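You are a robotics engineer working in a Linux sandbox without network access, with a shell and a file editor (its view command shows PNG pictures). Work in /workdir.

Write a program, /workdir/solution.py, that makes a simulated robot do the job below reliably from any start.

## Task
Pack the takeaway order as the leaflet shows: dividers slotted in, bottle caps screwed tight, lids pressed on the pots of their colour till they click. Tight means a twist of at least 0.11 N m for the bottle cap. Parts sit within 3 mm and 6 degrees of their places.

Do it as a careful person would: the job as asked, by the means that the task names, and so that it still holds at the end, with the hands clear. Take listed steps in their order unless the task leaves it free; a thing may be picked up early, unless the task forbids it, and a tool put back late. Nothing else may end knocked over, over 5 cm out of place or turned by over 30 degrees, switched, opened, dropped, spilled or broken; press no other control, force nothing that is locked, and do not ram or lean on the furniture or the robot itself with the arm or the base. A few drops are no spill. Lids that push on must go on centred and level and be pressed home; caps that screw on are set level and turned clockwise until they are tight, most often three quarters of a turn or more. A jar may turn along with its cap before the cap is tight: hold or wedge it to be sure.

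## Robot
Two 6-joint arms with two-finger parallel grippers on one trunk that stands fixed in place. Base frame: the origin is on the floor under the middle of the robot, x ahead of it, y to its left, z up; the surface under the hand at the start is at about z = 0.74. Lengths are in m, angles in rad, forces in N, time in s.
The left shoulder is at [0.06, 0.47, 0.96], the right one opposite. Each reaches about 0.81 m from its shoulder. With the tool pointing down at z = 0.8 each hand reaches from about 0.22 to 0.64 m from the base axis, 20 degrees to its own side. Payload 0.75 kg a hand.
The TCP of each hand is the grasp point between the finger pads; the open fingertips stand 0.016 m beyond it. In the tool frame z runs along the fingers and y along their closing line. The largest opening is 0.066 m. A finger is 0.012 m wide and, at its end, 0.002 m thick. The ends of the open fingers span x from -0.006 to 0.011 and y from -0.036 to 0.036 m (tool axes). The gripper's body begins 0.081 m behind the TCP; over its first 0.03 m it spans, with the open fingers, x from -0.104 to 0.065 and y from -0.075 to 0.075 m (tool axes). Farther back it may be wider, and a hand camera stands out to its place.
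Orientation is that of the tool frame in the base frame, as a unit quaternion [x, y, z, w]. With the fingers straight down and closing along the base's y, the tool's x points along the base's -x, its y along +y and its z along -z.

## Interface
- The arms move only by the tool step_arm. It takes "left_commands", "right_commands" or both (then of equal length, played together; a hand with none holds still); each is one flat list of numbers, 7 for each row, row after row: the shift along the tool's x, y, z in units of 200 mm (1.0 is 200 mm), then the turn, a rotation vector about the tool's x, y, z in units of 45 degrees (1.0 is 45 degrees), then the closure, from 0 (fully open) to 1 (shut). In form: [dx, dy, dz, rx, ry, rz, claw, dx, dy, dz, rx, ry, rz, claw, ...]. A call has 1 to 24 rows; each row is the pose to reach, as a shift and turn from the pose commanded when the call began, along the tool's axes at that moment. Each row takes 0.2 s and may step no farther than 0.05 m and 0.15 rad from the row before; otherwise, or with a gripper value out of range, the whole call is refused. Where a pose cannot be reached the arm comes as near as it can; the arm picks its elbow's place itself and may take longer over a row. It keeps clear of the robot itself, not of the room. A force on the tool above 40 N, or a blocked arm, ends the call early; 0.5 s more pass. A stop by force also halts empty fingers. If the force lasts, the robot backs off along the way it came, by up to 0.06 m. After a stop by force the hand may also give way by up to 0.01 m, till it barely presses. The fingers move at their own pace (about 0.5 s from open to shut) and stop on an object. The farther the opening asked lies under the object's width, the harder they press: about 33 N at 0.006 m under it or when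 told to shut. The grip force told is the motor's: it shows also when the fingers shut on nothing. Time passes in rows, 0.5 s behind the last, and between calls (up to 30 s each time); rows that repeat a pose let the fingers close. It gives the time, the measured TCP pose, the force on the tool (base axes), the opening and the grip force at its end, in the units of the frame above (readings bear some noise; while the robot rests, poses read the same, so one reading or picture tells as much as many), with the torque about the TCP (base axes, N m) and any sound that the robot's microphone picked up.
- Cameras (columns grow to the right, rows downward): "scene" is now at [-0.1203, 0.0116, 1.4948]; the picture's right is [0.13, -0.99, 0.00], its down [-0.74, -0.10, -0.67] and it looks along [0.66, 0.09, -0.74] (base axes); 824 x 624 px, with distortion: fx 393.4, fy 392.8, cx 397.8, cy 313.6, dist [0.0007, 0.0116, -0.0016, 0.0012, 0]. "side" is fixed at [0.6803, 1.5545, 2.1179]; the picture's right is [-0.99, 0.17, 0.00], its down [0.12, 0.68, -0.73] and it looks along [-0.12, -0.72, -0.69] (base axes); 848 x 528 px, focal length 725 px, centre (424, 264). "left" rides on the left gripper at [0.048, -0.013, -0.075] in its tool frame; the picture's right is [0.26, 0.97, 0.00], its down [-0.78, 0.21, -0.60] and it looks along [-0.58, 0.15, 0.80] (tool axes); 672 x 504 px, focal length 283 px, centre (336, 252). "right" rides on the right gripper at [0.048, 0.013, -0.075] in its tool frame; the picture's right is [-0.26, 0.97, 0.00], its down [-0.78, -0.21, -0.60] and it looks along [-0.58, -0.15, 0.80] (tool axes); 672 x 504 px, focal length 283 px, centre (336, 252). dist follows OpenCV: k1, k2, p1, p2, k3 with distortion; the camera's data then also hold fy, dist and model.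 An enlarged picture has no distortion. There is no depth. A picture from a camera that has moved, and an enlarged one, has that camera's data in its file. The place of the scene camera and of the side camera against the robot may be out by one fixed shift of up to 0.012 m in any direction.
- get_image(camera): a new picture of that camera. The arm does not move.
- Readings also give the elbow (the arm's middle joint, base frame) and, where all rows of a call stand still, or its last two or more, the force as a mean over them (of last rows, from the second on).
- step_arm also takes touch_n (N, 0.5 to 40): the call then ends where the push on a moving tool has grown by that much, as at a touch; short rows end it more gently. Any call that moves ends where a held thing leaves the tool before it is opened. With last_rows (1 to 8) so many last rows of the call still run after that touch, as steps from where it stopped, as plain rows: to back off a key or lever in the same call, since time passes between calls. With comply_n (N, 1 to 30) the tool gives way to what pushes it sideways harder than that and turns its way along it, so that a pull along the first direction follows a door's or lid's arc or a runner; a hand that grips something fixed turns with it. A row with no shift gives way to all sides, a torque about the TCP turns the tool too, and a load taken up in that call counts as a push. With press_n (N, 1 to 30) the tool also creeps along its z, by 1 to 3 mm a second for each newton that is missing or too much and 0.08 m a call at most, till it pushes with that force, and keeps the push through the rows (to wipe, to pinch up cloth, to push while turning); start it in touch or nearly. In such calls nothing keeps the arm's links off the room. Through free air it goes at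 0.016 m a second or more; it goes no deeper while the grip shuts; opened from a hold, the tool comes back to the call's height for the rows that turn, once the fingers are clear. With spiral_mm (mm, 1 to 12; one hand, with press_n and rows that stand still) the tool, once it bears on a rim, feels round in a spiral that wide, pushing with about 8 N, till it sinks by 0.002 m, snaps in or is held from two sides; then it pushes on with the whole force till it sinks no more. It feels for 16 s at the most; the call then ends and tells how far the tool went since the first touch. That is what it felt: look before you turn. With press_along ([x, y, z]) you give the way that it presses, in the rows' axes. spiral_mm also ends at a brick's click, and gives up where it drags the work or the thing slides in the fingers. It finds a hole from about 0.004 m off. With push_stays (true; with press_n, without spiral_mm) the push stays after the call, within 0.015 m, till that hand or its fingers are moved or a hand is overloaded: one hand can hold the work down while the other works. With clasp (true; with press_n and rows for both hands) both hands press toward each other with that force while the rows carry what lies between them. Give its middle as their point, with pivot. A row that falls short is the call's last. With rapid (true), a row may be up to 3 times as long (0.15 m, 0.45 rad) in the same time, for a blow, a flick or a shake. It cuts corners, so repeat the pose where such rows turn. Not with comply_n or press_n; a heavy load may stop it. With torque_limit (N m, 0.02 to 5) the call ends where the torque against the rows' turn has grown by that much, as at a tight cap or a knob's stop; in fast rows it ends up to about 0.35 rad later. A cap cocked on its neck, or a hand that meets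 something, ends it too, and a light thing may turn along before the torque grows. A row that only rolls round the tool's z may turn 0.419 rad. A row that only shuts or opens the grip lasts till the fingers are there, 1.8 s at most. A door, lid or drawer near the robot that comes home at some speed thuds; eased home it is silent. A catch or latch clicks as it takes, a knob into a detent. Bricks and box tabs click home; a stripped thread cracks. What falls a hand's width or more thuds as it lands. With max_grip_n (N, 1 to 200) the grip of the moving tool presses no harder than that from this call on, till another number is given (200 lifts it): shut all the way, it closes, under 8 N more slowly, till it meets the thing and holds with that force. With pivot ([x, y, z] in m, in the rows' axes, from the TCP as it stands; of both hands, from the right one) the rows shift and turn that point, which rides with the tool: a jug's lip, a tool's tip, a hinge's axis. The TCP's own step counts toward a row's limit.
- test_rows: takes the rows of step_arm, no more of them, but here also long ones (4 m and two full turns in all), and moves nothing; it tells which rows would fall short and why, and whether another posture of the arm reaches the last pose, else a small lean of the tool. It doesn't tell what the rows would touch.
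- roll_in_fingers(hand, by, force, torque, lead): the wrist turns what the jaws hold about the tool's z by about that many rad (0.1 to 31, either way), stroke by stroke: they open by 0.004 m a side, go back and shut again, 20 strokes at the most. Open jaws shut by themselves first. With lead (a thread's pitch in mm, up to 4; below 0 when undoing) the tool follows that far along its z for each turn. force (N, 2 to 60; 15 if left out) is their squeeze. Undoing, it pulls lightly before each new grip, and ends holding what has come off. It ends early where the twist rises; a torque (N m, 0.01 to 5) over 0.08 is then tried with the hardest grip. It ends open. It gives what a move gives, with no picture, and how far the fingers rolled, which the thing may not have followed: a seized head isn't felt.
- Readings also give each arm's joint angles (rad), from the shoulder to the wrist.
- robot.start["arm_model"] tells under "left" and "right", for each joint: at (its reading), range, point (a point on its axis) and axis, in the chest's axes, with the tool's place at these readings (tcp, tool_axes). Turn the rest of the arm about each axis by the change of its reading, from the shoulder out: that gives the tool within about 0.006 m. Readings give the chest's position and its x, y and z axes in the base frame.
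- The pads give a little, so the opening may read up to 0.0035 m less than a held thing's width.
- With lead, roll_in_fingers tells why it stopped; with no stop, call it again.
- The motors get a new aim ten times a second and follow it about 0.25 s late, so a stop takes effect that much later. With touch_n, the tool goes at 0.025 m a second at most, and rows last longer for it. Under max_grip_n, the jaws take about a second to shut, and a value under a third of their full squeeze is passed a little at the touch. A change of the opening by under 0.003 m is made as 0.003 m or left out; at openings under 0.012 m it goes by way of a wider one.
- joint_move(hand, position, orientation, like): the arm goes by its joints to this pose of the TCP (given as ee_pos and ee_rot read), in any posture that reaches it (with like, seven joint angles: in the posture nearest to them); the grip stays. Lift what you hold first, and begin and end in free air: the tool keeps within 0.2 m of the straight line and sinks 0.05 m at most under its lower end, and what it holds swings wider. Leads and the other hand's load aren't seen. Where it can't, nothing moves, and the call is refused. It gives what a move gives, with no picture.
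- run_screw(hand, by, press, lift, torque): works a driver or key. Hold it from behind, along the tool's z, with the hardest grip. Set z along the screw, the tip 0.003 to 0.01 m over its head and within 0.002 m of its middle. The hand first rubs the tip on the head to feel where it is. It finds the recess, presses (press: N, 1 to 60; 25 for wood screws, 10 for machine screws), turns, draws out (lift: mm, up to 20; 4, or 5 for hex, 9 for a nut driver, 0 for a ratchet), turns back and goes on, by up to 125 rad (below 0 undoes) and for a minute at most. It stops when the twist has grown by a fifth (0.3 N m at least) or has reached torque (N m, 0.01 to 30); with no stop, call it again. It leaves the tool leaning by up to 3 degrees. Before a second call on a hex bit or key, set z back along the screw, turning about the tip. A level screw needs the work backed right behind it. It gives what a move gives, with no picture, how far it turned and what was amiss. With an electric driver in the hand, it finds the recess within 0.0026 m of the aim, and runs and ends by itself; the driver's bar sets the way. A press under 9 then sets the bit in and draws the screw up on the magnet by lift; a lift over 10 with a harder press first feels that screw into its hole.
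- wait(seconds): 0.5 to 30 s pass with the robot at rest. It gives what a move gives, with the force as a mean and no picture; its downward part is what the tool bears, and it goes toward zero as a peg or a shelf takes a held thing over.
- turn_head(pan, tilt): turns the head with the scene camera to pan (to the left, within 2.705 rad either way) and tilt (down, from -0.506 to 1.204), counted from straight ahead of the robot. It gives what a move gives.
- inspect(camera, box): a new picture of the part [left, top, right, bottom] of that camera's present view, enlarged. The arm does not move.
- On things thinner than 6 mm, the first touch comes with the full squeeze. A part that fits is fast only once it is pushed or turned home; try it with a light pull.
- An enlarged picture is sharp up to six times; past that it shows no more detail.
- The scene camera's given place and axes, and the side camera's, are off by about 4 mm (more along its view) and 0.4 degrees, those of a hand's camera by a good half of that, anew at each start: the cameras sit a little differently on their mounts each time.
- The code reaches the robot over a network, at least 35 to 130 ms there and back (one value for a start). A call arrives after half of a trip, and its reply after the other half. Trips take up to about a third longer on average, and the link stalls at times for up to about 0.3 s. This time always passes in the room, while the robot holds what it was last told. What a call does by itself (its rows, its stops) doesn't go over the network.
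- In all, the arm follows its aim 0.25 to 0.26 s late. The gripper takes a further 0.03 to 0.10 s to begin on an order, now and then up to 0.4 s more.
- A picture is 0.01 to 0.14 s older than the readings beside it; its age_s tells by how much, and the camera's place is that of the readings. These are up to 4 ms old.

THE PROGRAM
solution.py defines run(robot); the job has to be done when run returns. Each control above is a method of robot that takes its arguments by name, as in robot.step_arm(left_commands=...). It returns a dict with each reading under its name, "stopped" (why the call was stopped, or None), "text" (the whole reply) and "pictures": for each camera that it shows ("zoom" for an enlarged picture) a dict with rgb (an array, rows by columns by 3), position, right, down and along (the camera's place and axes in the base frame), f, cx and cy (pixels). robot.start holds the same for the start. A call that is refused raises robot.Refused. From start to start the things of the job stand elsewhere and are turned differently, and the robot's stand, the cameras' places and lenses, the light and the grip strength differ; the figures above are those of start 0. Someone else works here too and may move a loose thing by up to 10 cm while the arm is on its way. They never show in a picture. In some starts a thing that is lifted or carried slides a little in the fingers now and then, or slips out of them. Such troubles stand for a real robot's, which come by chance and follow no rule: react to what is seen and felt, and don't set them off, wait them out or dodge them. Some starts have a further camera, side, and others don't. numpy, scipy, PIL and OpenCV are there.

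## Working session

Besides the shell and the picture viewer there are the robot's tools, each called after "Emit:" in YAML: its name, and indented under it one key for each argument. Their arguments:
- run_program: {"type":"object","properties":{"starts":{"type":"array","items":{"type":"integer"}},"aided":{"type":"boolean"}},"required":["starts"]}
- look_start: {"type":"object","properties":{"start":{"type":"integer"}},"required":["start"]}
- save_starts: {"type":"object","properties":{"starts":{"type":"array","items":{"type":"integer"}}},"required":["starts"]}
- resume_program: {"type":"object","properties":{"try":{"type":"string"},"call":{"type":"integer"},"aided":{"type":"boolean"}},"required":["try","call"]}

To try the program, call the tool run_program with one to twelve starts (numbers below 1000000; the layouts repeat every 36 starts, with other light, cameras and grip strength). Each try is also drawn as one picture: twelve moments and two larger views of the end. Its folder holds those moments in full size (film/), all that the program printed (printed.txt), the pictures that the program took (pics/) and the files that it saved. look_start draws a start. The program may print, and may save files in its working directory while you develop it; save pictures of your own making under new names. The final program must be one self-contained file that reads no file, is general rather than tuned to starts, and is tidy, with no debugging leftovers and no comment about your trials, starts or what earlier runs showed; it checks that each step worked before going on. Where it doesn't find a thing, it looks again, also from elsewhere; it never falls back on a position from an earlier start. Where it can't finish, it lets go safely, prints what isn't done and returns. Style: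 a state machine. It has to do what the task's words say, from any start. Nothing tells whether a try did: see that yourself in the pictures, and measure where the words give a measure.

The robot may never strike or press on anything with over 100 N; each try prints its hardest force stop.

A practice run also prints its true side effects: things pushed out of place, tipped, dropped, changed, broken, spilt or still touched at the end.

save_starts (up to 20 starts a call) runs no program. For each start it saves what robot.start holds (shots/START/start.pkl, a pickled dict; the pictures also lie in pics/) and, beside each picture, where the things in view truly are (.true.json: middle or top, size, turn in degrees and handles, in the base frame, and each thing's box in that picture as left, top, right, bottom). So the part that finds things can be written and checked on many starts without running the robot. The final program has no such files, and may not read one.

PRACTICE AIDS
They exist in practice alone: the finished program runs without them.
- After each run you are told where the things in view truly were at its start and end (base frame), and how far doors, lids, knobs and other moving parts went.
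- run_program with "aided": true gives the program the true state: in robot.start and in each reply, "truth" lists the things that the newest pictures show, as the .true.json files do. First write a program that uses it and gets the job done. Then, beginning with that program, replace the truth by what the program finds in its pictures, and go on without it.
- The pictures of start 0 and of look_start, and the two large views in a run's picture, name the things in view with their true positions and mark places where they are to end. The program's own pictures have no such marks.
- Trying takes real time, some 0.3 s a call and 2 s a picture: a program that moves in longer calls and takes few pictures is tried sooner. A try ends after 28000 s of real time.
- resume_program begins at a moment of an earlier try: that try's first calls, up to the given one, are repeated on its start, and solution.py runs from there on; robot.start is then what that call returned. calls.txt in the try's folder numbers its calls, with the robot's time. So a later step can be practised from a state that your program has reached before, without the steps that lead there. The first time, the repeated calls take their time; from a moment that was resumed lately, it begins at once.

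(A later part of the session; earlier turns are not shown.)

```bash
cd /workdir; cat src/75_order.py
```

```text
# ------------------------------------------------------------------------------------------------------- order

COLUMNS = (-65, 0, 65)
CAP_REST = 112.5 * MM           # of a loose cap's foot above the bottle's
CAP_SEAT = 108 * MM             # and of a tight one's
PITCH = 3 * MM
RUN_DOWN = 2 * np.pi * (CAP_REST - CAP_SEAT) / PITCH - 20 * DEG     # the turn after which a cap begins to grip
LID_REST = 45 * MM
RELAY_COST = 6.0
NEAR = 0.16                     # within which one thing may keep a hand off another
MOST_TRIES = 20                 # moves for one slot
OFFER = upright((0.36, 0, CRUISE + 0.01), np.pi / 2)        # where a divider goes from hand to hand
FAR_SIDE = Body(box((-400, 400), (-400, 0), (-200, 400)))


@dataclass(eq=False)
class Slot:
    """A place that the leaflet shows: in the carrier, or on the thing in the slot below."""
    kind: str
    place: np.ndarray
    below: 'Slot' = None
    thing: Thing = None
    fast: bool = False          # whether the cap is tight or the lid has clicked
    turned: float = 0.0
    stops: int = 0              # strokes that the cap has resisted, or presses that the lid has
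    nudges: int = 0
    tries: int = 0

    @property
    def in_carrier(self):
        return self.below.place @ self.place if self.below else self.place

    @property
    def miss(self):
        """How far, and by what angle, the thing is off its place."""
        middle, M = self.thing.shape.body.middle, inv(self.place) @ self.thing.local
        yaw = 0 if self.thing.shape.round else wrap(yaw_of(M), np.pi)
        return norm((carry(M, middle) - middle)[:2 if self.below else 3]), np.hypot(lean_of(M), yaw)

    @property
    def done(self):
        """The tolerance leaves a margin for what the cameras can't tell, and less of it after each correction."""
        if self.thing is None or self.below:
            return self.fast
        distance, angle = self.miss
        return distance < min(1.8 + 0.25 * self.nudges, 2.8) * MM and angle < 4.5 * DEG

    @property
    def askew(self):
        """Whether the thing has to be lifted and set anew."""
        distance, angle = self.miss
        if not self.below:
            return distance > 9 * MM or angle > 10 * DEG
        high = (self.thing.local - self.place)[2, 3] > 4 * MM
        return self.turned < np.pi and (distance > 2.5 * MM or angle > 6 * DEG or high or self.stops > 1)

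    @property
    def snug(self):
        """Whether the cap has been run down its thread."""
        return self.turned > RUN_DOWN - 30 * DEG

    @property
    def due(self):
        return not self.done and self.tries < MOST_TRIES and (self.below is None or self.below.thing is not None)

    @property
    def lack(self):
        fault = 'is not in' if self.thing is None else 'is not fast' if self.below else 'is off its place'
        return f'a {self.kind} {fault}'

    def fill(self, thing):
        self.thing, thing.slot, self.turned, self.stops = thing, self, 0.0, 0

    def fasten(self):
        """From now on the cap or lid is one with the thing below, which therefore stands right under it."""
        closure, vessel = self.thing, self.below.thing
        vessel.local = vessel.local @ shift(*closure.local[:2, 3])
        vessel.loosen(sigmas(1, 0, 0, 0))
        closure.reset(vessel, shift(z=CAP_SEAT if self.kind == 'cap' else LID_REST), np.zeros(6))
        self.fast = True

    def empty(self):
        self.thing.slot = None
        self.thing, self.fast = None, False


def leaflet_steps():
    """The leaflet's steps, each a list of slots that may be filled in any order."""
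    def cell(kind, x, y, yaw=0):
        return Slot(kind, upright((x * MM, y * MM, FLOOR), yaw * DEG))

    bottles = [cell('bottle', x, 32.5) for x in COLUMNS]
    pots = [cell(colour + ' pot', x, -32.5) for colour, x in zip(SAUCES, COLUMNS)]
    return [[cell('long divider', 0, 0)],
            [cell('short divider', x, 0, 90) for x in (-32.5, 32.5)],
            [cell('toast', x, 0, 90) for x in (-117, 117)],
            bottles,
            [Slot('cap', shift(z=CAP_REST), bottle) for bottle in bottles],
            pots,
            [Slot(colour + ' lid', shift(z=LID_REST), pot) for colour, pot in zip(SAUCES, pots)]]


class Purpose(Enum):
    BRING = auto()
    OFFER = auto()
    TIP = auto()
    NUDGE = auto()
    SCREW = auto()
    PRESS = auto()


@dataclass
class Move:
    """One arm takes one thing to a place, which is in the frame of `onto` or else on the table, or works on it."""
    cost: float
    thing: Thing = None
    arm: Arm = None
    grip: Grip = None
    grasp: np.ndarray = None    # the tool in the thing's frame
    pick_turn: float = 0.0      # of that frame about the thing's axis, where it stands
    set_turn: float = 0.0       # and where it is to go
    onto: Thing = None
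    place: np.ndarray = None
    slot: Slot = None
    purpose: Purpose = Purpose.BRING
    span: float = 0.0           # by how much the hand can turn a cap

    @property
    def source(self):
        return level(self.thing.pose) @ spin(self.pick_turn)

    @property
    def target(self):
        return level(self.place if self.onto is None else self.onto.pose @ self.place) @ spin(self.set_turn)


def cheapest(moves):
    return min(moves, key=lambda move: move.cost, default=Move(np.inf))


def join(arm, thing, grip, picking, setting):
    """The cheapest move, from the costs of each grasp and turn at its two ends."""
    cost, turns = grip.awkward + picking.min(1) + setting.min(1), turns_of(thing)
    k = cost.argmin()
    return Move(cost[k], thing, arm, grip, grip.grasps[k], turns[picking[k].argmin()], turns[setting[k].argmin()])


def least(leg):
    """A leg is an arm, a grip and the costs of its stances at one end of a move."""
    _, grip, costs = leg
    return (grip.awkward + costs.min(1)).min()


def detour(thing, legs, stances_there, place):
    """The first of some moves that meet at a place, with the cost of all."""
    moves = [join(arm, thing, grip, other, there) for (arm, grip, other), there in zip(legs, stances_there)]
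    return replace(moves[0], cost=RELAY_COST + sum(move.cost for move in moves), place=place)


def meeting(arm, thing, grip, M, border):
    """Stances at a thing that both hands hold; each hand keeps to its own side of a border in y."""
    wall = FAR_SIDE, upright([M[0, 3], border, M[2, 3]], FLIPS[int(arm.side < 0)])
    return stances(arm, thing, grip, M, grip.width + grip.spare, [wall], grip.rise)


class Planner:
    """Chooses moves from what the world holds, or would hold if some things were absent and other bodies had come.

    With some whim, it doesn't always choose the same.
    """

    def __init__(self, world, whim=0.0, absent=(), coming=()):
        self.world, self.whim, self.absent, self.coming = world, whim, absent, list(coming)
        self.holder = next((arm for arm in world.arms if arm.held), None)
        self.holding = self.holder and GRIPS[self.holder.held.kind].only(inv(self.holder.held.local))
        self.picking = functools.cache(self.picking)

    def obstacles(self, thing):
        return self.world.obstacles(thing, *self.absent) + self.coming

    def picking(self, arm, thing, grip):
        if arm is self.holder or self.holder and norm(thing.position - OFFER[:3, 3]) > 0.03:
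            return np.full((len(grip.grasps), 1), 0 if arm is self.holder else np.inf)
        if self.holder:
            hand = carry(self.holder.pose, np.concatenate([finger_points(self.holder.opening), palm_points(self.holder)]))
            cost = meeting(arm, thing, grip, level(thing.pose), arm.side * ((arm.side * hand[:, 1]).max() + 4 * MM))
        else:
            cost = stances(arm, thing, grip, level(thing.pose), grip.opening_for(thing), self.obstacles(thing), grip.rise)
        return cost + self.whim * self.world.rng.random(cost.shape)

    def first_leg(self, arm, thing):
        grip = self.holding if arm is self.holder else GRIPS[thing.kind]
        return arm, grip, self.picking(arm, thing, grip)

    def setting(self, thing, M, arm, grip):
        """A stretched arm is too rough for fine work, so it costs more here than where a thing is picked."""
        elbow = arm.joints_for(level(M) @ spin(turns_of(thing))[None] @ grip.grasps[:, None])[..., 2]
        cost = stances(arm, thing, grip, level(M), grip.width + grip.slack, self.obstacles(thing), 0.05)
        return cost + (np.maximum(1.25 - elbow, 0) / 0.35) ** 2

    def effort(self, thing):
        return min(least(self.first_leg(arm, thing)) for arm in self.world.arms)

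    def loose_things(self):
        return [thing for thing in self.world.things[3:] if thing.known and thing.parent is None]

    def free_things(self, kind):
        if self.holder:
            return [self.holder.held]
        return [thing for thing in self.world.things if thing.kind == kind and thing.known and not thing.slot]

    def next_move(self, slot):
        onto = slot.below.thing if slot.below else self.world.carrier
        if slot.thing is None or self.holder:
            move = self.fill(slot, onto.pose @ slot.place)
            if move.cost > 4 * RELAY_COST and not self.holder:
                move = cheapest([move, self.clear(slot, onto.pose @ slot.place)])
            if move.place is not None:
                return move
        elif slot.below is None or slot.askew:
            closed = self.world.closures(slot.thing)
            grip = GRIPS[slot.kind] if not closed else BY_CAP if slot.kind == 'bottle' else BY_LID
            move = replace(self.on_the_spot(slot.thing, grip), purpose=Purpose.BRING if slot.askew else Purpose.NUDGE)
        elif slot.kind == 'cap':
            most = 45 * DEG if slot.snug else RUN_DOWN - slot.turned
            move = cheapest(self.stroke(arm, slot.thing, most) for arm in self.world.arms)
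        else:
            move = replace(self.on_the_spot(slot.thing, THUMB), purpose=Purpose.PRESS)
        if slot.thing and move.thing and not self.holder:
            turned = yaw_of(move.source) - yaw_of(onto.pose @ slot.place)
            move.set_turn = turned if slot.thing.shape.round else np.pi * np.round(turned / np.pi)
        return replace(move, onto=onto, place=slot.place, slot=slot)

    def on_the_spot(self, thing, grip):
        pickings = {arm: self.picking(arm, thing, grip) for arm in self.world.arms}
        return cheapest(join(arm, thing, grip, cost, cost) for arm, cost in pickings.items())

    def stroke(self, arm, cap, most):
        """The grasp from which an arm can turn a cap far clockwise, up to some angle, with little effort."""
        cost, count = self.picking(arm, cap, TWIST), len(HEADINGS)
        along = cost[:, (np.arange(count)[:, None] - np.arange(count)) % count]
        steps = np.arange(count)
        effort = np.cumsum(np.where(along < 12, along, np.inf), -1) / (steps + 1) + TWIST.awkward[:, None, None]
        effort = np.where((steps >= 4) & (HEADINGS < most + 1 * DEG), 0.5 * effort + count / np.maximum(steps, 1), np.inf)
        k, first, length = np.unravel_index(effort.argmin(), effort.shape)
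        return Move(effort.min(), cap, arm, TWIST, TWIST.grasps[k], HEADINGS[first], purpose=Purpose.SCREW,
                    span=HEADINGS[length])

    def fill(self, slot, M):
        """The best first move towards filling a slot, whose pose is M."""
        things = self.free_things(slot.kind)
        setting = functools.cache(lambda arm, grip: self.setting(things[0], M, arm, grip))
        best = cheapest(join(arm, thing, grip, picking, setting(arm, grip)) for thing in things
                        for arm, grip, picking in [self.first_leg(arm, thing) for arm in self.world.arms])
        if not things or best.cost < RELAY_COST + 4:
            return best
        last_legs = [(arm, GRIPS[slot.kind], setting(arm, GRIPS[slot.kind])) for arm in self.world.arms]
        pass_on = self.offer if 'divider' in slot.kind else self.relay
        best = cheapest([best] + [pass_on(thing, last_legs) for thing in things])
        if np.isinf(best.cost) and slot.kind == 'toast' and not self.holder:
            tip = cheapest(replace(self.on_the_spot(thing, TIPPING), place=thing.pose) for thing in things)
            return replace(tip, cost=tip.cost + min(map(least, last_legs)), purpose=Purpose.TIP)
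        return best

    def offer(self, thing, last_legs):
        """A move that holds the thing out to the other hand."""
        ways = zip([self.first_leg(arm, thing) for arm in self.world.arms], last_legs[::-1])
        moves = [detour(thing, legs, [meeting(arm, thing, grip, OFFER, border) for arm, grip, _ in legs], OFFER)
                 for legs in ways for border in np.array([-40, -25, -10, 0, 10, 25, 40]) * MM]
        return replace(cheapest(moves), purpose=Purpose.OFFER)

    def clear(self, slot, M):
        """A move that takes away a neighbour which keeps the hands off a slot or off what it needs."""
        places = np.array([M[:3, 3]] + [thing.position for thing in self.free_things(slot.kind)])
        moves = []
        for thing in self.loose_things():
            if thing.kind != slot.kind and norm(places - thing.position, axis=1).min() < NEAR:
                rest = Planner(self.world, absent=[thing]).fill(slot, M).cost
                if rest < 3 * RELAY_COST:
                    move = self.relay(thing, shunned=places)
                    moves.append(replace(move, cost=move.cost + rest))
        return cheapest(moves)

    def rescue(self, steps):
        """A move that takes a thing away from where the filled carrier would keep the hands off it, if there is one."""
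        absent, coming, carrier = [], [], self.world.carrier.pose
        for step in steps:
            coming += [(SHAPES[slot.kind].body, carrier @ slot.in_carrier) for slot in step if not slot.thing]
            things = [thing for thing in self.loose_things() if any(thing.kind == slot.kind for slot in step)]
            for thing in things:
                later = Planner(self.world, 0.0, absent, coming).effort(thing)
                if later > 2 * RELAY_COST and later > self.effort(thing) + 2 * RELAY_COST:
                    move = self.relay(thing, shunned=[M[:3, 3] for _, M in coming])
                    if move.cost < min(later, 5 * RELAY_COST):
                        return move
            absent += things
        return None

    def relay(self, thing, last_legs=(), shunned=()):
        """A move to a free spot on the table, from which another grasp can take the thing on."""
        first_legs = [self.first_leg(arm, thing) for arm in self.world.arms]
        legs = [min(choice, key=least) for choice in (first_legs, last_legs) if choice]
        spots, obstacles = self.free_spots(thing), self.obstacles(thing)
        crowding = 3 - clearance(spots, thing.shape.skin, obstacles) / 0.01
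        for place in shunned:
            crowding = crowding + np.maximum(NEAR - norm(spots[:, :2, 3] - place[:2], axis=1), 0) / 0.01
        turned = spots[:, None, None] @ spin(HEADINGS[::4] if thing.shape.round else FLIPS)[:, None]
        bound = crowding + sum((reach_cost(arm, turned @ grip.grasps, 0.05).min(1) + grip.awkward + other.min(1)).min(1)
                               for arm, grip, other in legs)
        best = Move(np.inf)
        for k in np.argsort(bound)[:20]:
            if bound[k] + RELAY_COST < best.cost:
                there = [stances(arm, thing, grip, spots[k], grip.width + grip.spare, obstacles, grip.rise)
                         for arm, grip, _ in legs]
                move = detour(thing, legs, there, spots[k])
                best = cheapest([best, replace(move, cost=move.cost + crowding[k])])
        return best

    def free_spots(self, thing):
        """Poses on the table with room round them."""
        x, y = np.meshgrid(*[np.arange(a, b, 0.02) for a, b in zip(TABLE_LOW, TABLE_HIGH)])
        yaws = np.zeros(1) if thing.shape.round else np.arange(6) * np.pi / 6
        spots = upright(np.c_[x.ravel(), y.ravel(), np.full(x.size, TABLE)][:, None], yaws).reshape(-1, 4, 4)
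        spots = spots[self.world.on_table(carry(spots, thing.shape.body.corners * [0.6, 1, 1])).all(1)]
        return spots[clearance(spots, thing.shape.skin, self.obstacles(thing)) > 0.01]
```

```bash
cd /workdir; sed -n 1,330p src/80_job.py
```

```text
# --------------------------------------------------------------------------------------------------------- job

TABLE_VIEWS = [box((200, 800), (-600, 820), (740, 860))] + [box((200, 800), ys, (740, 800))
                                                            for ys in ((-220, 380), (-620, -100), (260, 840))]
CARRIER_VIEW = box((-140, 140), (-70, 70), (0, 90))
IN_HAND = np.array([1, 0.5, 1, 15, 25, 10]) * MM
BLOCKED = 12.0          # N
WALL = 31 * MM          # above the carrier's floor
SLANT = 4.5 * DEG
SLANT_PATH = np.array([(-4, 0, 44), (-4, 0, 31.5), (2, 0, 30.5), (5, 0, 22.5), (4.5, 0, 22.5)]) * MM
GENTLE, FIRM = 12, 22   # N, on a cap that is run down and on one that is tightened
TIGHT, SURE = 0.11, 0.165       # N m that a cap needs, and that it is given at the last
STOPS = 2               # strokes that a tight cap has to resist
MOST_TROUBLES, MOST_IN_A_ROW = 40, 12


class State(Enum):
    SURVEY = auto()
    SEARCH = auto()
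    ARRANGE = auto()
    CHOOSE = auto()
    APPROACH = auto()
    GRIP = auto()
    TIP = auto()
    CARRY = auto()
    SLANT_IN = auto()
    SET = auto()
    BACK_OUT = auto()
    SCREW = auto()
    PRESS = auto()
    RELEASE = auto()
    CHECK = auto()
    RECOVER = auto()
    REVIEW = auto()
    GIVE_UP = auto()
    REPORT = auto()
    DONE = auto()


def watching(target, at):
    """A pose of the tool from which the hand's camera has a target in view, clear of the fingers."""
    d = np.subtract(target, at)
    return pose(pointing(np.arctan2(d[1], d[0]), np.arctan2(np.hypot(*d[:2]), -d[2]) - 22 * DEG), at)


class Job:
    """The state machine. Each state is the method of its name, which returns the next state."""

    def __init__(self, robot):
        self.world = World(robot)
        self.steps = leaflet_steps()
        self.slots = list(itertools.chain(*self.steps))
        self.state = State.SURVEY
        self.move = None
        self.parked = set()
        self.missed = set()                 # things that the last search has not found
        self.arranged = self.reviewed = False
        self.troubles = self.streak = 0     # in all, and since the last move that went well

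    def run(self):
        while self.state is not State.DONE:
            self.step()

    def step(self):
        try:
            self.state = getattr(self, self.state.name.lower())()
        except (Trouble, self.world.robot.Refused, np.linalg.LinAlgError) as trouble:
            print(f'{self.state.name.lower()}: {trouble}')
            self.troubles, self.streak = self.troubles + 1, self.streak + 1
            hopeless = self.troubles > MOST_TROUBLES or self.streak > MOST_IN_A_ROW
            self.state = State.REPORT if self.state is State.GIVE_UP else State.GIVE_UP if hopeless else State.RECOVER

    # ---- motion

    def follow(self, arm, joints):
        self.parked.discard(arm)
        low, high = np.minimum(JOINT_LOW, arm.reading), np.maximum(JOINT_HIGH, arm.reading)
        if np.abs(joints - np.clip(joints, low, high)).max() > 0.04:
            raise Trouble('the way is out of reach')
        reply = arm.follow(joints)
        if reply['stopped']:
            raise Trouble(reply['stopped'])
        if arm.held and not arm.grips:
            raise Trouble(f'the {arm.held.kind} has left the fingers')

    def go(self, arm, path):
        self.follow(arm, arm.joints_for(np.array(resample([arm.pose, *path], 0.036, 0.12, ease=True))))

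    def travel(self, arm, goal):
        """Takes the tool, over everything, to above a goal."""
        load = carry(arm.held.local, arm.held.shape.skin) if arm.held else np.zeros((0, 3))
        path = find_path(arm, goal, load, self.world.obstacles() + self.other(arm).bodies())
        if path is None:
            raise Trouble('there is no free way')
        if path[0, 2, 3] > arm.pose[2, 3] + 8 * MM:
            self.go(arm, path[:1])
        self.go(arm, path[1:])

    def park(self, arm):
        """Takes a hand out of the way, to its own side, without tipping what it holds."""
        if arm in self.parked:
            return
        if arm.held:
            x, y, _ = arm.held.position - arm.base.position
            swing = arm.base.pose @ spin(-np.arctan2(y, x)) @ inv(arm.base.pose)
            self.travel(arm, shift(z=CRUISE + 0.02 - arm.held.position[2]) @ swing @ arm.pose)
        else:
            self.travel(arm, watching([0.43, 0.08, 0.76], [0.25, 0.48 * arm.side, 1.1]))
        self.parked.add(arm)

    def other(self, arm):
        return self.world.arms[arm is self.world.arms[0]]

    def reach(self, arm, frame, goal, speed=0.03):
        """Moves a frame that is fixed in the tool straight to a goal, at so much a row."""
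        far = norm((arm.pose @ frame - goal)[:3, 3]) > 2 * speed
        self.follow(arm, arm.joints_for(np.array(resample([arm.pose, goal @ inv(frame)], speed, 0.1, ease=far))))

    def settle(self, arm, frame, goal, tolerance, slack):
        """Brings such a frame to a goal, within a tolerance along the goal's x and y, and a slack in height."""
        for _ in range(6):
            miss = carry(inv(goal), (arm.pose @ frame)[:3, 3])
            fix = arm.wrist_fix(frame, goal)
            near = abs(miss[2]) < slack and np.abs(fix - arm.reading).max() < 0.03
            there = near and np.all(np.abs(miss[:2]) < tolerance) and lean_of(inv(goal) @ arm.pose @ frame) < 1.2 * DEG
            if there or arm.force[2] > BLOCKED:
                return
            if near and lean_of(inv(goal) @ arm.pose_at(fix) @ frame) < 1 * DEG:
                self.follow(arm, [fix])
            else:
                self.reach(arm, frame, goal, 0.012)

    # ---- looking

    def look_over(self, views):
        """Takes some pictures, each given by camera and region. Returns the things that showed in any of them."""
        seen = set()
        for camera, region in views:
            self.world.look(camera, region, self.move and self.move.thing)
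            seen |= {thing for thing in self.world.things if thing.fit and thing.fit.good}
        return seen

    def sight(self, within):
        """Makes sure with the hand's camera that the thing still stands about where it was."""
        thing, planned = self.move.thing, self.move.thing.position
        seen = self.look_over([(self.move.arm.camera, None)])
        if not thing.known or thing not in seen or norm(thing.position - planned) > within:
            raise Trouble(f'the {thing.kind} is not where it was')

    def watch(self, closely=True):
        """Looks at the held thing over its place. A long one points away from its hand's camera, so the others help."""
        move, world, planned = self.move, self.world, self.move.target
        region = np.concatenate([carry(move.thing.pose, 1.3 * move.thing.shape.body.corners),
                                 carry(world.carrier.pose, CARRIER_VIEW) if move.slot else [move.target[:3, 3]]])
        others = [] if move.thing.shape.round and not self.streak else [world.scene, self.other(move.arm).camera]
        seen = self.look_over([(camera, region) for camera in others] + [(move.arm.camera, None)])
        if move.onto and (not move.onto.known or norm((move.target - planned)[:3, 3]) > 15 * MM):
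            raise Trouble(f'the {move.onto.kind} is not where it was')
        if closely and move.thing not in seen and self.streak < 2:
            raise Trouble(f'the {move.thing.kind} does not show in the fingers')
        if closely and move.onto and not seen & {world.carrier, *world.riders(world.carrier)}:
            raise Trouble(f'the {move.onto.kind} does not show')

    # ---- handling

    def take(self):
        """Lowers the open fingers round the thing, with a last look on the way, and closes them."""
        move = self.move
        arm, thing, grip, frame = move.arm, move.thing, move.grip, inv(move.grasp)
        room = np.array([4, np.clip((arm.opening / MM - grip.width) / 2 - 2.5, 1, 3)]) * MM
        above = shift(z=max(self.world.top(thing) - grip.height * MM, 0) + 7 * MM)
        self.reach(arm, frame, above @ move.source, 0.012)
        self.sight(4 * MM)
        self.settle(arm, frame, above @ move.source, room, 4 * MM)
        self.settle(arm, frame, move.source, np.array([2, 1.2]) * MM, 2 * MM)
        arm.grip(0, max_grip_n=grip.force)
        if not max(grip.width - 5, 0.5) < arm.opening / MM < grip.width + (25 if move.purpose is Purpose.TIP else 3):
            raise Trouble(f'the fingers have missed the {thing.kind}')

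    def let_go(self, arm, grip):
        arm.lag = np.clip(arm.lag, -FRICTION, FRICTION)
        arm.grip(max(grip.width * MM, arm.opening) + grip.slack * MM)
        arm.held = None
        self.go(arm, within_reach(arm, shift(z=grip.rise) @ arm.pose[None]))

    def holds_as_planned(self, hover):
        """Whether the held thing has slid so little that the move can still take it from above its place down to it."""
        move = self.move
        slid = to_twist(move.grasp @ move.thing.local)
        tools = np.array([hover @ move.target, move.target]) @ inv(move.thing.local)
        return norm(slid[:3]) < 12 * MM and norm(slid[3:]) < 10 * DEG and move.arm.reaches(tools).all()

    def gates(self):
        return np.array(self.move.grip.gates if self.move.slot else ()).reshape(-1, 3) * MM

    def height(self):
        return (self.move.thing.pose - self.move.target)[2, 3]

    def foot(self):
        """The heights of the held divider's two lower corners."""
        half = self.move.thing.shape.size[0] / 2
        return carry(inv(self.move.target) @ self.move.thing.pose, [[half, 0, 0], [-half, 0, 0]])[:, 2]

    def sink(self, to, below):
        """Lowers the held thing towards a height, leaning on it a little if need be. Tells whether it got below another."""
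        move = self.move
        for extra in (0, 2 * MM, 4 * MM):
            self.reach(move.arm, move.thing.local, shift(z=to - extra) @ move.target, 0.006)
            if self.height() < below or move.arm.force[2] > BLOCKED:
                break
        return self.height() < below

    def line_up(self, height, tolerance, slack):
        move = self.move
        self.settle(move.arm, move.thing.local, shift(z=height) @ move.target, tolerance, slack)

    def enter(self, gate, *tolerance):
        """Lines the held thing up just above an opening and lowers it through; where it catches, once more from there."""
        self.line_up(gate + 6 * MM, tolerance, 3 * MM)
        if self.sink(gate - 6 * MM, gate - 3 * MM):
            return True
        self.line_up(self.height(), tolerance, 3 * MM)
        return self.sink(gate - 6 * MM, gate - 3 * MM)

    def land(self):
        """Takes the held thing down to its place. What nothing guides is lined up once more as it all but touches."""
        move, kind = self.move, self.move.thing.kind
        if move.slot and (move.slot.below or 'divider' in kind):
            return 'lid' in kind or self.sink(-1 * MM, 2 * MM)
        self.line_up(4 * MM, 2.5 * MM, 2 * MM)
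        if not move.slot:
            return self.sink(-1 * MM, 1.5 * MM)
        if not self.sink(1.2 * MM, 2.5 * MM):
            return False
        self.line_up(self.height(), 0.6 * MM, 2 * MM)
        return True

    def rewatch(self):
        """A thing that has touched may have shifted in the fingers, and the carrier on the table."""
        self.world.carrier.loosen(sigmas(1.5, 0, 0, 0.7))
        self.move.thing.loosen(0.5 * SLIDE)
        self.watch()

    def seat(self):
        """Takes the move's thing to be at its goal."""
        move, thing = self.move, self.move.thing
        if move.slot:
            thing.reset(move.onto, move.place @ spin(move.set_turn), move.grip.play)
            move.slot.fill(thing)
        else:
            thing.attach(None)
            thing.loosen(sigmas(1, 1.5, 1.5, 1))
            if thing.slot:
                thing.slot.empty()

    def clicked(self):
        return 'lid' in self.move.thing.kind and any(word in self.world.sounds for word in ('snap', 'click'))

    def expect_fallen(self, thing):
        """A thing that has slipped out is expected in the place below the hand, if there is one, or else on the table."""
        move, spot = self.move, thing.position
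        thing.parent.held = None
        if move.slot and move.thing is thing and norm((move.target[:3, 3] - spot)[:2]) < 0.02:
            self.seat()
        elif thing.origin[0] is self.world.rack and norm((carry(self.world.rack.pose, thing.origin[1][:3, 3]) - spot)[:2]) < 0.02:
            thing.reset(*thing.origin, move.grip.play)
        else:
            self.world.lose(thing)

    # ---- states

    def survey(self):
        """Looks over the table with the hands out of the way. A thing in trouble that doesn't show is given up as lost."""
        world, thing = self.world, self.move and self.move.thing
        for arm in sorted(world.arms, key=lambda arm: arm.held is not None):
            self.park(arm)
        world.lose(world.carrier)
        seen = self.look_over([(world.scene, region) for region in TABLE_VIEWS] + [(arm.camera, None) for arm in world.arms])
        if thing and thing.known and thing not in seen:
            region, absent = carry(thing.pose, thing.shape.body.corners * 2), False
            for camera in world.cameras:
                seen |= self.look_over([(camera, region)])
                absent |= world.gone(thing)
            if thing not in seen and not thing.carried_by and (absent or thing.parent is None):
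                world.lose(thing)
        return State.SEARCH if world.missing() else State.ARRANGE

    def search(self):
        """Looks for what is missing with the hands' cameras, from several places above the table."""
        world = self.world
        for arm in world.arms:
            for x, y, ahead in ((0.3, 0.6, 0.12), (0.36, 0.42, 0.25), (0.28, 0.28, 0.08), (0.33, 0.14, 0.22)):
                if world.missing() and not arm.held:
                    self.travel(arm, watching([x + ahead, (1.4 * y - 0.2) * arm.side, TABLE], [x, y * arm.side, 1.03]))
                    self.look_over([(arm.camera, None), (world.scene, TABLE_VIEWS[2 + (arm.side > 0)])])
            self.park(arm)
        if not world.carrier.known:
            raise Trouble('the carrier is nowhere to be seen')
        self.missed = set(world.missing())
        return State.ARRANGE

    def arrange(self):
        """Either long side of the carrier may be its back: takes the one that leaves the hands more room."""
        if self.arranged:
            return State.CHOOSE
        world, costs = self.world, []
        for flip in FLIPS:
            planner, cost = Planner(world, absent=world.things[1:]), 0.0
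            for slot in self.slots:
                M = world.carrier.pose @ spin(flip) @ slot.in_carrier
                thing, grip = next(t for t in world.things if t.kind == slot.kind), GRIPS[slot.kind]
                cost += min(100, *[least((arm, grip, planner.setting(thing, M, arm, grip)))
                                   for arm in world.arms]) * (3 if slot.kind == 'cap' else 1)
                planner.coming.append((thing.shape.body, M))
            costs.append(cost)
        for slot in self.slots:
            if not slot.below:
                slot.place = spin(FLIPS[np.argmin(costs)]) @ slot.place
        self.arranged = True
        return State.CHOOSE

    def due(self, held):
        """The slots to work on: those for what is in a hand, else what is begun, else those of the leaflet's present step."""
        if held:
            unfilled = ([slot for slot in step if slot.due and not slot.thing] for step in self.steps)
            return [held.slot] if held.slot else [slot for slot in next(filter(None, unfilled), []) if slot.kind == held.kind]
        for step in [[slot for slot in self.slots if slot.below and slot.thing]] + self.steps:
            slots = [slot for slot in step if slot.due]
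```

```bash
cd /workdir; sed -n 331,600p src/80_job.py; cat dev/tight.py
```

```text
            if slots:
                return [slot for slot in slots if slot.thing][:1] or slots
        return []

    def choose(self):
        """Of the slots that are due, the one that is hardest to fill comes first."""
        if not self.missed.issuperset(self.world.missing()):
            return State.SURVEY
        planner = Planner(self.world, min(2.0 * self.streak, 6))
        held = planner.holder and planner.holder.held
        self.move = None if held or self.streak > 2 else planner.rescue(self.steps)
        if self.move:
            return State.APPROACH
        moves = {slot: planner.next_move(slot) for slot in self.due(held)}
        if not moves and not held:
            return State.REPORT if self.reviewed else State.REVIEW
        slot = max(moves, key=lambda slot: (np.isfinite(moves[slot].cost), moves[slot].cost), default=None)
        self.move = moves[slot] if slot else Move(np.inf)
        self.reviewed = False
        if slot:
            slot.tries += 1 if np.isfinite(self.move.cost) else 5
        if held and np.isinf(self.move.cost):
            self.move = planner.relay(held)
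        if np.isinf(self.move.cost):
            self.move = None
            raise Trouble(f'no hand can get at the {(slot or held).kind}')
        return State.CARRY if self.move.arm.held else State.APPROACH

    def approach(self):
        move = self.move
        arm, grip = move.arm, move.grip
        if not self.other(arm).held:
            self.park(self.other(arm))
        arm.set_opening(grip.opening_for(move.thing) * MM)
        self.travel(arm, shift(z=grip.rise) @ move.source @ move.grasp)
        for _ in range(3):
            self.sight(15 * MM)
            hover = shift(z=grip.rise) @ move.source
            if norm((arm.pose @ inv(move.grasp) - hover)[:3, 3]) < 8 * MM:
                break
            self.reach(arm, inv(move.grasp), hover, 0.015)
        return {Purpose.SCREW: State.SCREW, Purpose.PRESS: State.PRESS}.get(move.purpose, State.GRIP)

    def grip(self):
        move, world = self.move, self.world
        arm, thing, giver = move.arm, move.thing, move.thing.carried_by
        self.take()
        if move.purpose is Purpose.TIP:
            return State.TIP
        off = to_twist(move.grasp @ inv(arm.pose) @ thing.pose @ spin(move.pick_turn))
        for rider in world.riders(thing):
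            rider.local = spin(-move.pick_turn) @ rider.local
        thing.origin = thing.parent, thing.local
        thing.reset(arm, inv(move.grasp) @ from_twist(off * [1, 0, 1, 0, 1, 0]), IN_HAND)
        arm.held, thing.steady, world.sounds = thing, False, ''
        if move.purpose is Purpose.NUDGE:
            move.slot.nudges += 1
            world.look(arm.camera, focus=thing)
            return State.SET
        if giver:
            self.let_go(giver, move.grip)
            self.park(giver)
        else:
            self.go(arm, [shift(z=0.03) @ arm.pose])
        world.look(arm.camera, focus=thing)
        return State.CARRY

    def tip(self):
        """A toast that is gripped aslant is drawn towards the hand, so that it tips into line with the fingers."""
        move, world = self.move, self.world
        arm, thing, start = move.arm, move.thing, move.arm.pose
        tilt = np.arctan2(move.grasp[1, 2], -move.grasp[2, 2])
        R, edge = turn(0, -tilt) @ move.grasp[:3, :3], shift(y=-np.sign(tilt) * move.grip.width * MM / 2)
        in_line = inv(pose(R, carry(move.grasp, PAD) * [1, 0, 1] - R @ PAD))
        tipped = move.source @ edge @ pose(turn(0, tilt)) @ inv(edge) @ inv(in_line)
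        for _ in range(3):
            arm.follow(arm.joints_for(np.array(resample([arm.pose, tipped], 0.004, 0.1))))
            arm.grip(0)
            if arm.opening < (move.grip.width + 2) * MM:
                break
        if arm.opening > (move.grip.width + 6) * MM:
            self.reach(arm, np.eye(4), start, 0.005)
            raise Trouble(f'the {thing.kind} does not tip')
        sunk = TABLE - carry(arm.pose @ in_line, thing.shape.body.corners)[:, 2].min()
        thing.origin = thing.parent, thing.local
        thing.reset(arm, in_line @ shift(z=sunk / np.cos(tilt)), sigmas(3, 5, 4, 2))
        arm.held = thing
        self.go(arm, [shift(z=0.03) @ arm.pose])
        region = carry(thing.pose, 2 * thing.shape.body.corners)
        self.look_over([(arm.camera, None), (world.scene, region), (arm.camera, None)])
        return State.CHOOSE

    def carry(self):
        move = self.move
        arm, thing = move.arm, move.thing
        hover = shift(z=self.gates()[:, 0].max(initial=0) + 10 * MM)
        self.park(self.other(arm))
        self.travel(arm, hover @ move.target @ inv(thing.local))
        if move.purpose is Purpose.OFFER:
            self.reach(arm, thing.local, move.target, 0.015)
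            self.look_over([(camera, carry(thing.pose, 1.5 * thing.shape.body.corners))
                            for camera in (self.world.scene, self.other(arm).camera)])
            return State.CHOOSE
        self.watch(closely=False)
        for _ in range(3):
            if not self.holds_as_planned(hover):
                return State.CHOOSE
            self.reach(arm, thing.local, hover @ move.target, 0.015)
            self.watch()
            if norm((thing.pose - hover @ move.target)[:3, 3]) < 5 * MM and self.holds_as_planned(hover):
                return State.SLANT_IN if move.slot and thing.kind == 'short divider' else State.SET
        return State.CHOOSE

    def slant_in(self):
        """A short divider all but fills the carrier's width. One end goes in first and takes its wall along, till
        the other end has passed the opposite wall."""
        move, carrier = self.move, self.world.carrier
        arm, thing = move.arm, move.thing
        near = np.copysign(1, carry(move.grasp, PAD)[0])
        for end in (near, -near):
            path = pose(turn(1, end * SLANT * np.array([1, 1, 1, 1, 0])), SLANT_PATH * [end, 1, 1])
            if arm.reaches(move.target @ path @ inv(thing.local), 0.02).all():
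                break
        self.settle(arm, thing.local, move.target @ path[0], np.array([2, 1]) * MM, 4 * MM)
        self.reach(arm, thing.local, move.target @ path[1], 0.005)
        self.settle(arm, thing.local, move.target @ path[1], np.array([2.5, 1.5]) * MM, 1.5 * MM)
        self.rewatch()
        if self.foot().min() > WALL - 1 * MM or lean_of(inv(move.target @ path[1]) @ thing.pose) > 4 * DEG:
            return State.BACK_OUT
        tools = move.target @ path[2:] @ inv(thing.local)
        self.follow(arm, arm.joints_for(np.array(resample([arm.pose, *tools], 0.003, 0.04))))
        carrier.local = pose(p=path[-1, 0, 3] * move.target[:3, 0]) @ carrier.local
        self.rewatch()
        return State.SET if self.foot().max() < WALL - 3 * MM else State.BACK_OUT

    def set(self):
        """Takes the thing down through every opening that is still below it, to its place."""
        gates = self.gates()
        if all(self.enter(*gate) for gate in gates[gates[:, 0] < self.height()]) and self.land():
            return State.RELEASE
        return State.RELEASE if self.move.purpose is Purpose.NUDGE else State.BACK_OUT

    def back_out(self):
        """A thing that has caught goes straight up again, and its way is planned anew."""
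        arm = self.move.arm
        arm.relax()
        self.go(arm, [shift(z=max(self.gates()[:, 0], default=6 * MM) + 4 * MM) @ arm.pose])
        self.move.thing.loosen(SLIDE)
        self.rewatch()
        return State.CHOOSE

    def screw(self):
        """One stroke, which ends where the cap resists. The hand bears down, so that the bottle stays put."""
        move = self.move
        arm, slot, snug = move.arm, move.slot, move.slot.snug
        self.take()
        push = Push(arm, inv(move.grasp) @ shift(x=carry(move.grasp @ inv(arm.pose), move.thing.position)[0]))
        start, turned = level(arm.pose @ push.frame), 0.0
        for end in np.linspace(0, move.span, 1 + int(np.ceil(move.span / (61 * DEG))))[1:]:
            push.build(start @ spin(-turned), FIRM if snug else GENTLE)
            angles = np.linspace(turned, end, 2 + int((end - turned) / (7.6 * DEG)))
            goals = shift(z=-PITCH * angles / (2 * np.pi)) @ start @ spin(-angles)
            stopped = push.step(goals, push.force, torque_limit=SURE if snug and slot.stops else TIGHT)['stopped']
            turned += wrap(yaw_of(start) - yaw_of(arm.pose @ push.frame) - turned)
            if stopped:
                break
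        slot.turned += turned
        resisted = stopped or slot.turned > RUN_DOWN + 30 * DEG and arm.torque[2] > SURE
        slot.stops = slot.stops + 1 if resisted else slot.stops * snug
        arm.slacken(np.zeros(6))
        return State.RELEASE

    def press(self):
        """Presses on the lid's middle with the shut fingers, ever harder, till it clicks."""
        move = self.move
        arm, frame = move.arm, inv(move.grasp)
        self.settle(arm, frame, shift(z=4 * MM) @ move.source, 1.5 * MM, 2 * MM)
        self.reach(arm, frame, shift(z=-2 * MM) @ move.source, 0.006)
        push, spot = Push(arm, frame), arm.pose @ frame
        for force in range(6, 31, 3):
            if self.clicked() or push.step(np.array([spot, spot]), force)['stopped']:
                break
        arm.slacken(np.zeros(6))
        return State.RELEASE

    def release(self):
        move = self.move
        if move.arm.held:
            self.seat()
        self.let_go(move.arm, move.grip)
        return State.CHECK

    def check(self):
        """Looks at what the hand has left, and at what it may have disturbed."""
        move, world = self.move, self.world
        if move.slot:
            world.carrier.loosen(sigmas(2, 0, 0, 1))
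            for thing in world.riders(world.carrier):
                near = thing is move.thing or move.thing.rides_on(thing)
                thing.loosen(GRIPS[thing.kind].play * (0.6 if near else 0.15) * (not thing.fast))
        seen = self.look_over([(move.arm.camera, None)])
        if move.thing not in seen:
            raise Trouble(f'the {move.thing.kind} does not show where it was left')
        if move.purpose is Purpose.SCREW and move.slot.stops >= STOPS:
            move.slot.stops -= 1
            if move.thing.local[2, 3] > (CAP_REST + CAP_SEAT) / 2:
                raise Trouble('the cap resists before it is down')
            move.slot.fasten()
        elif move.slot and self.clicked():
            move.slot.fasten()
        elif move.purpose is Purpose.PRESS:
            move.slot.stops += 1
            raise Trouble(f'the {move.thing.kind} has not clicked')
        self.streak = 0
        return State.CHOOSE

    def recover(self):
        """Stops pushing, opens hands that carry nothing, and doubts the poses of the things that were in play."""
        move, world = self.move, self.world
        for arm in world.arms:
            if arm not in self.parked:
                arm.relax()
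            if arm.held:
                arm.grip(0)
            if arm.held and not arm.grips:
                self.expect_fallen(arm.held)
            if not arm.held and arm not in self.parked:
                arm.grip(arm.opening + 9 * MM)
        if move:
            roots = {thing.root for thing in (move.thing, move.onto) if thing and not thing.carried_by}
            for thing in roots:
                thing.loosen(ON_TABLE * FLAT)
            if move.thing not in roots and not move.thing.fast:
                move.thing.loosen(2 * (SLIDE if move.thing.carried_by else GRIPS[move.thing.kind].play))
        return State.SURVEY

    def review(self):
        """With the hands clear, measures every part afresh."""
        world = self.world
        for arm in world.arms:
            self.park(arm)
        world.carrier.loosen(sigmas(2, 0, 0, 1))
        for thing in world.riders(world.carrier):
            thing.loosen(0.5 * GRIPS[thing.kind].play * (not thing.fast))
        self.look_over([(camera, carry(world.carrier.pose, CARRIER_VIEW)) for camera in world.cameras])
        self.reviewed = True
        return State.CHOOSE

    def give_up(self):
        """Lowers what a hand holds till it touches something, lets go of it and takes the hands away."""
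        for arm in self.world.arms:
            if arm.held:
                down = shift(z=TABLE - 3 * MM - arm.held.position[2]) @ arm.pose
                arm.follow(arm.joints_for(np.array(resample([arm.pose, down], 0.01, 0.1))), touch_n=12)
                self.let_go(arm, GRIPS[arm.held.kind])
        for arm in self.world.arms:
            self.park(arm)
        return State.REPORT

    def report(self):
        undone = [slot.lack for slot in self.slots if not slot.done]
        print('Not done: ' + '; '.join(undone) + '.' if undone else 'The order is packed.')
        return State.DONE


def run(robot):
    Job(robot).run()
"""tight.py RUN...: true turn of cap against bottle after every stroke."""
exec(open('/workdir/dev/lib.py').read())
for run in [a for a in sys.argv[1:] if a[0]!='-']:
    D=load(run); M=D['marks']; f=D['first']; line=[]; prev=None; cur=None
    for i,((n,st,data),(n2,_,data2)) in enumerate(zip(M,M[1:])):
        if st not in('SCREW',): continue
        j2=thaw(data2,None); m=j2.move; p=m.thing.position
        def rel(k):
            T=D['log'][k-f][2].get('truth') or []
            c=[t for t in T if t['name']=='bottle cap' and norm(np.array(t['centre'][:2])-p[:2])<.025]; b=[t for t in T if t['name']=='ayran bottle' and norm(np.array(t['centre'][:2])-p[:2])<.025]
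            return (c[0],b[0]) if c and b else None
        k0=max(k for k in range(n-6,n+3) if D['log'][k-f][0]=='get_image'); k1=[k for k in range(n2+1,min(n2+8,len(D['log'])+f)) if D['log'][k-f][0]=='get_image']
        if not k1: continue
        a,b=rel(k0),rel(k1[0]); slot=j2.slots.index(m.slot)
        if slot!=cur:
            if line: print(' '.join(line))
            line=[run[4:]+' slot%d'%slot]; tot=0; cur=slot
        S=''.join('S' if D['log'][k-f][2]['stopped'] else '.' for k in range(n+1,n2+1) if 'torque_limit' in D['log'][k-f][1])
        lean=lean_of(m.grasp@pose(turn(0,np.pi)))/DEG
        if a and b:
            d=(-(b[0]['yaw']-b[1]['yaw'])+(a[0]['yaw']-a[1]['yaw'])+10)%360-10; tot+=d; db=(a[1]['yaw']-b[1]['yaw']+10)%360-10
            line.append('| L%.0f %s %.0f b%.0f z%.1f'%(lean,S,tot,db,(b[0]['foot_top_z'][0]-b[1]['foot_top_z'][0])*1e3) if tot>430 else '')
        else: line.append('| ?')
    print(' '.join(line))
```

```bash
cd /workdir; export OMP_NUM_THREADS=1 OPENBLAS_NUM_THREADS=1; cat runs/028_start123/notes.txt | head -40; cat dev/twist.py; cat dev/strokes.py; python3 dev/twist.py 028_start123 2>&1 | tail -60
```

```text
   8   10.4 SURVEY
   8   10.4 ARRANGE
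   8   10.4 CHOOSE long divider BRING right span 0 cost 1.3 lean 8 off -16 
  10   25.8 APPROACH long divider  fit 101/116
  16   31.3 GRIP long divider open 1.8 inhand [-1.2 -0.1  0.4  0.2  0.5 -0. ] fit 31/38
  25   39.4 CARRY long divider err [ 0.   1.5 40.9  0.1 -0.1 -0.2] fit 35/37
  34   49.3 SET long divider err [ 0.2  1.1 -0.3  0.1 -0.1  0.1] fit 35/37
  36   51.4 RELEASE long divider  fit 35/37
  37   51.4 CHECK long divider err [ 0.   0.3  0.2  0.1 -0.   0.1] fit 94/109
  37   51.4 CHOOSE short divider BRING right span 0 cost 2.1 lean 15 off 16 
  42   59.8 APPROACH short divider  fit 86/87
  48   64.4 GRIP short divider open 2.1 inhand [ 0.9  0.1  0.6  0.5 -0.3 -0.2] fit 41/43
  62   78.6 CARRY short divider err [ 0.6  0.3 48.  -0.   0.1  0. ] fit 37/43
  73   86.3 SLANT_IN short divider err [-0.2 -0.7 22.9 -0.2  0.1  0.7] fit 38/41
  79   92.7 SET short divider err [-1.   3.1 17.6  0.5  0.5 -0.2] fit 38/41
  84   95.3 BACK_OUT short divider err [-0.6 -0.3 60.1  0.2  1.8  0.1] fit 36/42
  84   95.3 CHOOSE short divider BRING right span 0 cost 0.9 lean 20 off 16 
  97  101.5 CARRY short divider err [-0.3  0.4 49.2  0.3  0.2  0.1] fit 35/42
 108  108.6 SLANT_IN short divider err [-0.7  0.5 23.5  0.2  0.2  0.6] fit 42/43
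 110  112.0 SET short divider err [ 0.   0.   0.3  0.1 -0.1  0.3] fit 42/43
 112  114.0 RELEASE short divider  fit 42/43
 113  114.0 CHECK short divider err [-0.3 -0.1  0.2  0.2  0.1  0.3] fit 73/77
 113  114.0 CHOOSE short divider BRING right span 0 cost 1.2 lean 8 off -22 
 119  126.9 APPROACH short divider  fit 95/113
 125  132.2 GRIP short divider open 2.1 inhand [ 0.8 -0.   1.7  0.1  0.3 -0.1] fit 35/45
 134  138.7 CARRY short divider err [ 0.4 -0.6 46.1  0.1  0.2 -0.1] fit 35/40
 143  144.9 SLANT_IN short divider err [ 0.3 -0.9 22.8 -0.3 -0.2 -0.7] fit 33/39
 146  149.4 SET short divider err [ 0.8 -0.8  0.4 -0.1 -0.1  0.1] fit 33/39
 148  151.4 RELEASE short divider  fit 33/39
 149  151.4 CHECK short divider err [ 0.2 -0.4  0.5 -0.1  0.2 -0.1] fit 79/87
 149  151.4 CHOOSE toast BRING left span 0 cost 12.7 lean 0 off 0 RELAY
 155  167.7 APPROACH toast  fit 107/112
 162  175.6 GRIP toast open 27.6 inhand [ 4.  -0.1  1.6 -0.3 -1.5 -0.3] fit 66/104
 170  182.4 CARRY toast err [ 2.9  0.8 10.7  0.4 -0.6  0.1] fit 61/101
 172  184.9 SET toast err [-0.   0.7  0.2 -0.1 -0.1  0. ] fit 61/101
 174  187.3 RELEASE toast  fit 61/101
 175  187.3 CHECK toast err [-0.3  0.6  0.4  0.1 -0.1  0.2] fit 109/114
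 175  187.3 CHOOSE toast BRING right span 0 cost 6.5 lean 36 off -24 
 179  201.2 APPROACH toast  fit 80/80
 186  208.8 GRIP toast open 27.6 inhand [ 2.5 -0.   2.3 -0.   0.2  0.1] fit 79/98
"""twist.py RUN...: torque read at the end of each turning call against the cap's true turn."""
exec(open('/workdir/dev/lib.py').read())
rows=[]
for run in [a for a in sys.argv[1:] if a[0]!='-']:
    D=load(run); M=D['marks']; f=D['first']; cur=None
    for i,((n,st,data),(n2,_,data2)) in enumerate(zip(M,M[1:])):
        if st not in('SCREW',): continue
        j2=thaw(data2,None); m=j2.move; p=m.thing.position; arm=m.arm
        def rel(k):
            T=D['log'][k-f][2].get('truth') or []
            c=[t for t in T if t['name']=='bottle cap' and norm(np.array(t['centre'][:2])-p[:2])<.025]; b=[t for t in T if t['name']=='ayran bottle' and norm(np.array(t['centre'][:2])-p[:2])<.025]
            return (c[0],b[0]) if c and b else None
        k0=max(k for k in range(n-6,n+3) if D['log'][k-f][0]=='get_image'); k1=[k for k in range(n2+1,min(n2+8,len(D['log'])+f)) if D['log'][k-f][0]=='get_image']
        if not k1: continue
        a,b=rel(k0),rel(k1[0]); slot=j2.slots.index(m.slot)
        if slot!=cur: tot=0; cur=slot
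        if not(a and b): continue
        lean=lean_of(m.grasp@pose(turn(0,np.pi)))/DEG; t0=tot
        tot+=(-(b[0]['yaw']-b[1]['yaw'])+(a[0]['yaw']-a[1]['yaw'])+10)%360-10; y=None; h=0
        for k in range(n+1,n2+1):
            name,kw,r=D['log'][k-f]
            if name!='step_arm': continue
            yy=yaw_of(arm.pose_at(qread(r,arm.name))@inv(m.grasp))
            if 'max_grip_n' in kw: y=yy
            if y is not None: h+=wrap(y-yy)/DEG; y=yy
            if 'torque_limit' in kw: rows.append((lean,t0+h,tot,r[arm.name+'_ft_torque'][2],r[arm.name+'_contact_force'][2],bool(r['stopped']),D['log'][k-1-f][2][arm.name+'_ft_torque'][2]))
R=np.array(rows,float); np.save('/tmp/tw.npy',R)
ims=[]
for lo,hi in((0,1),(7,23),(28,40)):
    s=R[(R[:,0]>=lo)&(R[:,0]<=hi)]; u=s[s[:,5]==0]; v=s[s[:,5]==1]
    ims.append(plot([np.r_[u[:,3],np.full(len(v),np.nan)][:len(u)]],x=u[:,1],title='lean %d-%d Tz of unstopped calls; stops at %s'%(lo,hi,np.sort(v[:,1])[:8].round()),W=1400,H=330))
sheet(ims,Wd=1404)
"""strokes.py [-v] RUN...: sideways wander of the pads in every screw stroke."""
exec(open('/workdir/dev/lib.py').read())
V='-v' in sys.argv; rows=[]
for run in [a for a in sys.argv[1:] if a[0]!='-']:
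    D=load(run); M=D['marks']; f=D['first']
    for (n,st,data),(n2,_,data2) in zip(M,M[1:]):
        if st!='SCREW': continue
        job=thaw(data,None); m=job.move; a=m.arm; j2=thaw(data2,None); a=j2.move.arm; out=[]; p0=None; worst=0
        axis=(j2.world.carrier.pose@j2.move.slot.below.place)[:2,3]
        for k in range(n+1,n2+1):
            name,kw,r=D['log'][k-f]
            if name!='step_arm': continue
            q=qread(r,a.name); P=a.pose_at(q)@inv(m.grasp)
            if 'max_grip_n' in kw: p0=P
            if p0 is not None:
                d=(P[:2,3]-axis)/MM; worst=max(worst,norm(d))
                if 'torque_limit' in kw or P is p0: out.append('(%.0f,%.0f)%s'%(*d,'S' if r['stopped'] else ''))
        lean=lean_of(m.grasp@pose(turn(0,np.pi)))/DEG
        rows.append((lean,m.slot.turned/DEG,worst,m.span/DEG,j2.move.slot.stops))
        if V: print(run[4:],n,a.name[0],'lean %.0f span %.0f turned %.0f'%(lean,m.span/DEG,m.slot.turned/DEG),' '.join(out),'worst %.1f'%worst)
R=np.array(rows)
for lean in np.unique(R[:,0].round()):
    s=R[R[:,0].round()==lean]; print('lean',lean,'n',len(s),'median %.1f p90 %.1f max %.1f'%(np.median(s[:,2]),np.percentile(s[:,2],90),s[:,2].max()), 'late', np.sort(s[s[:,1]>450,2])[::-1][:8].round())
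```

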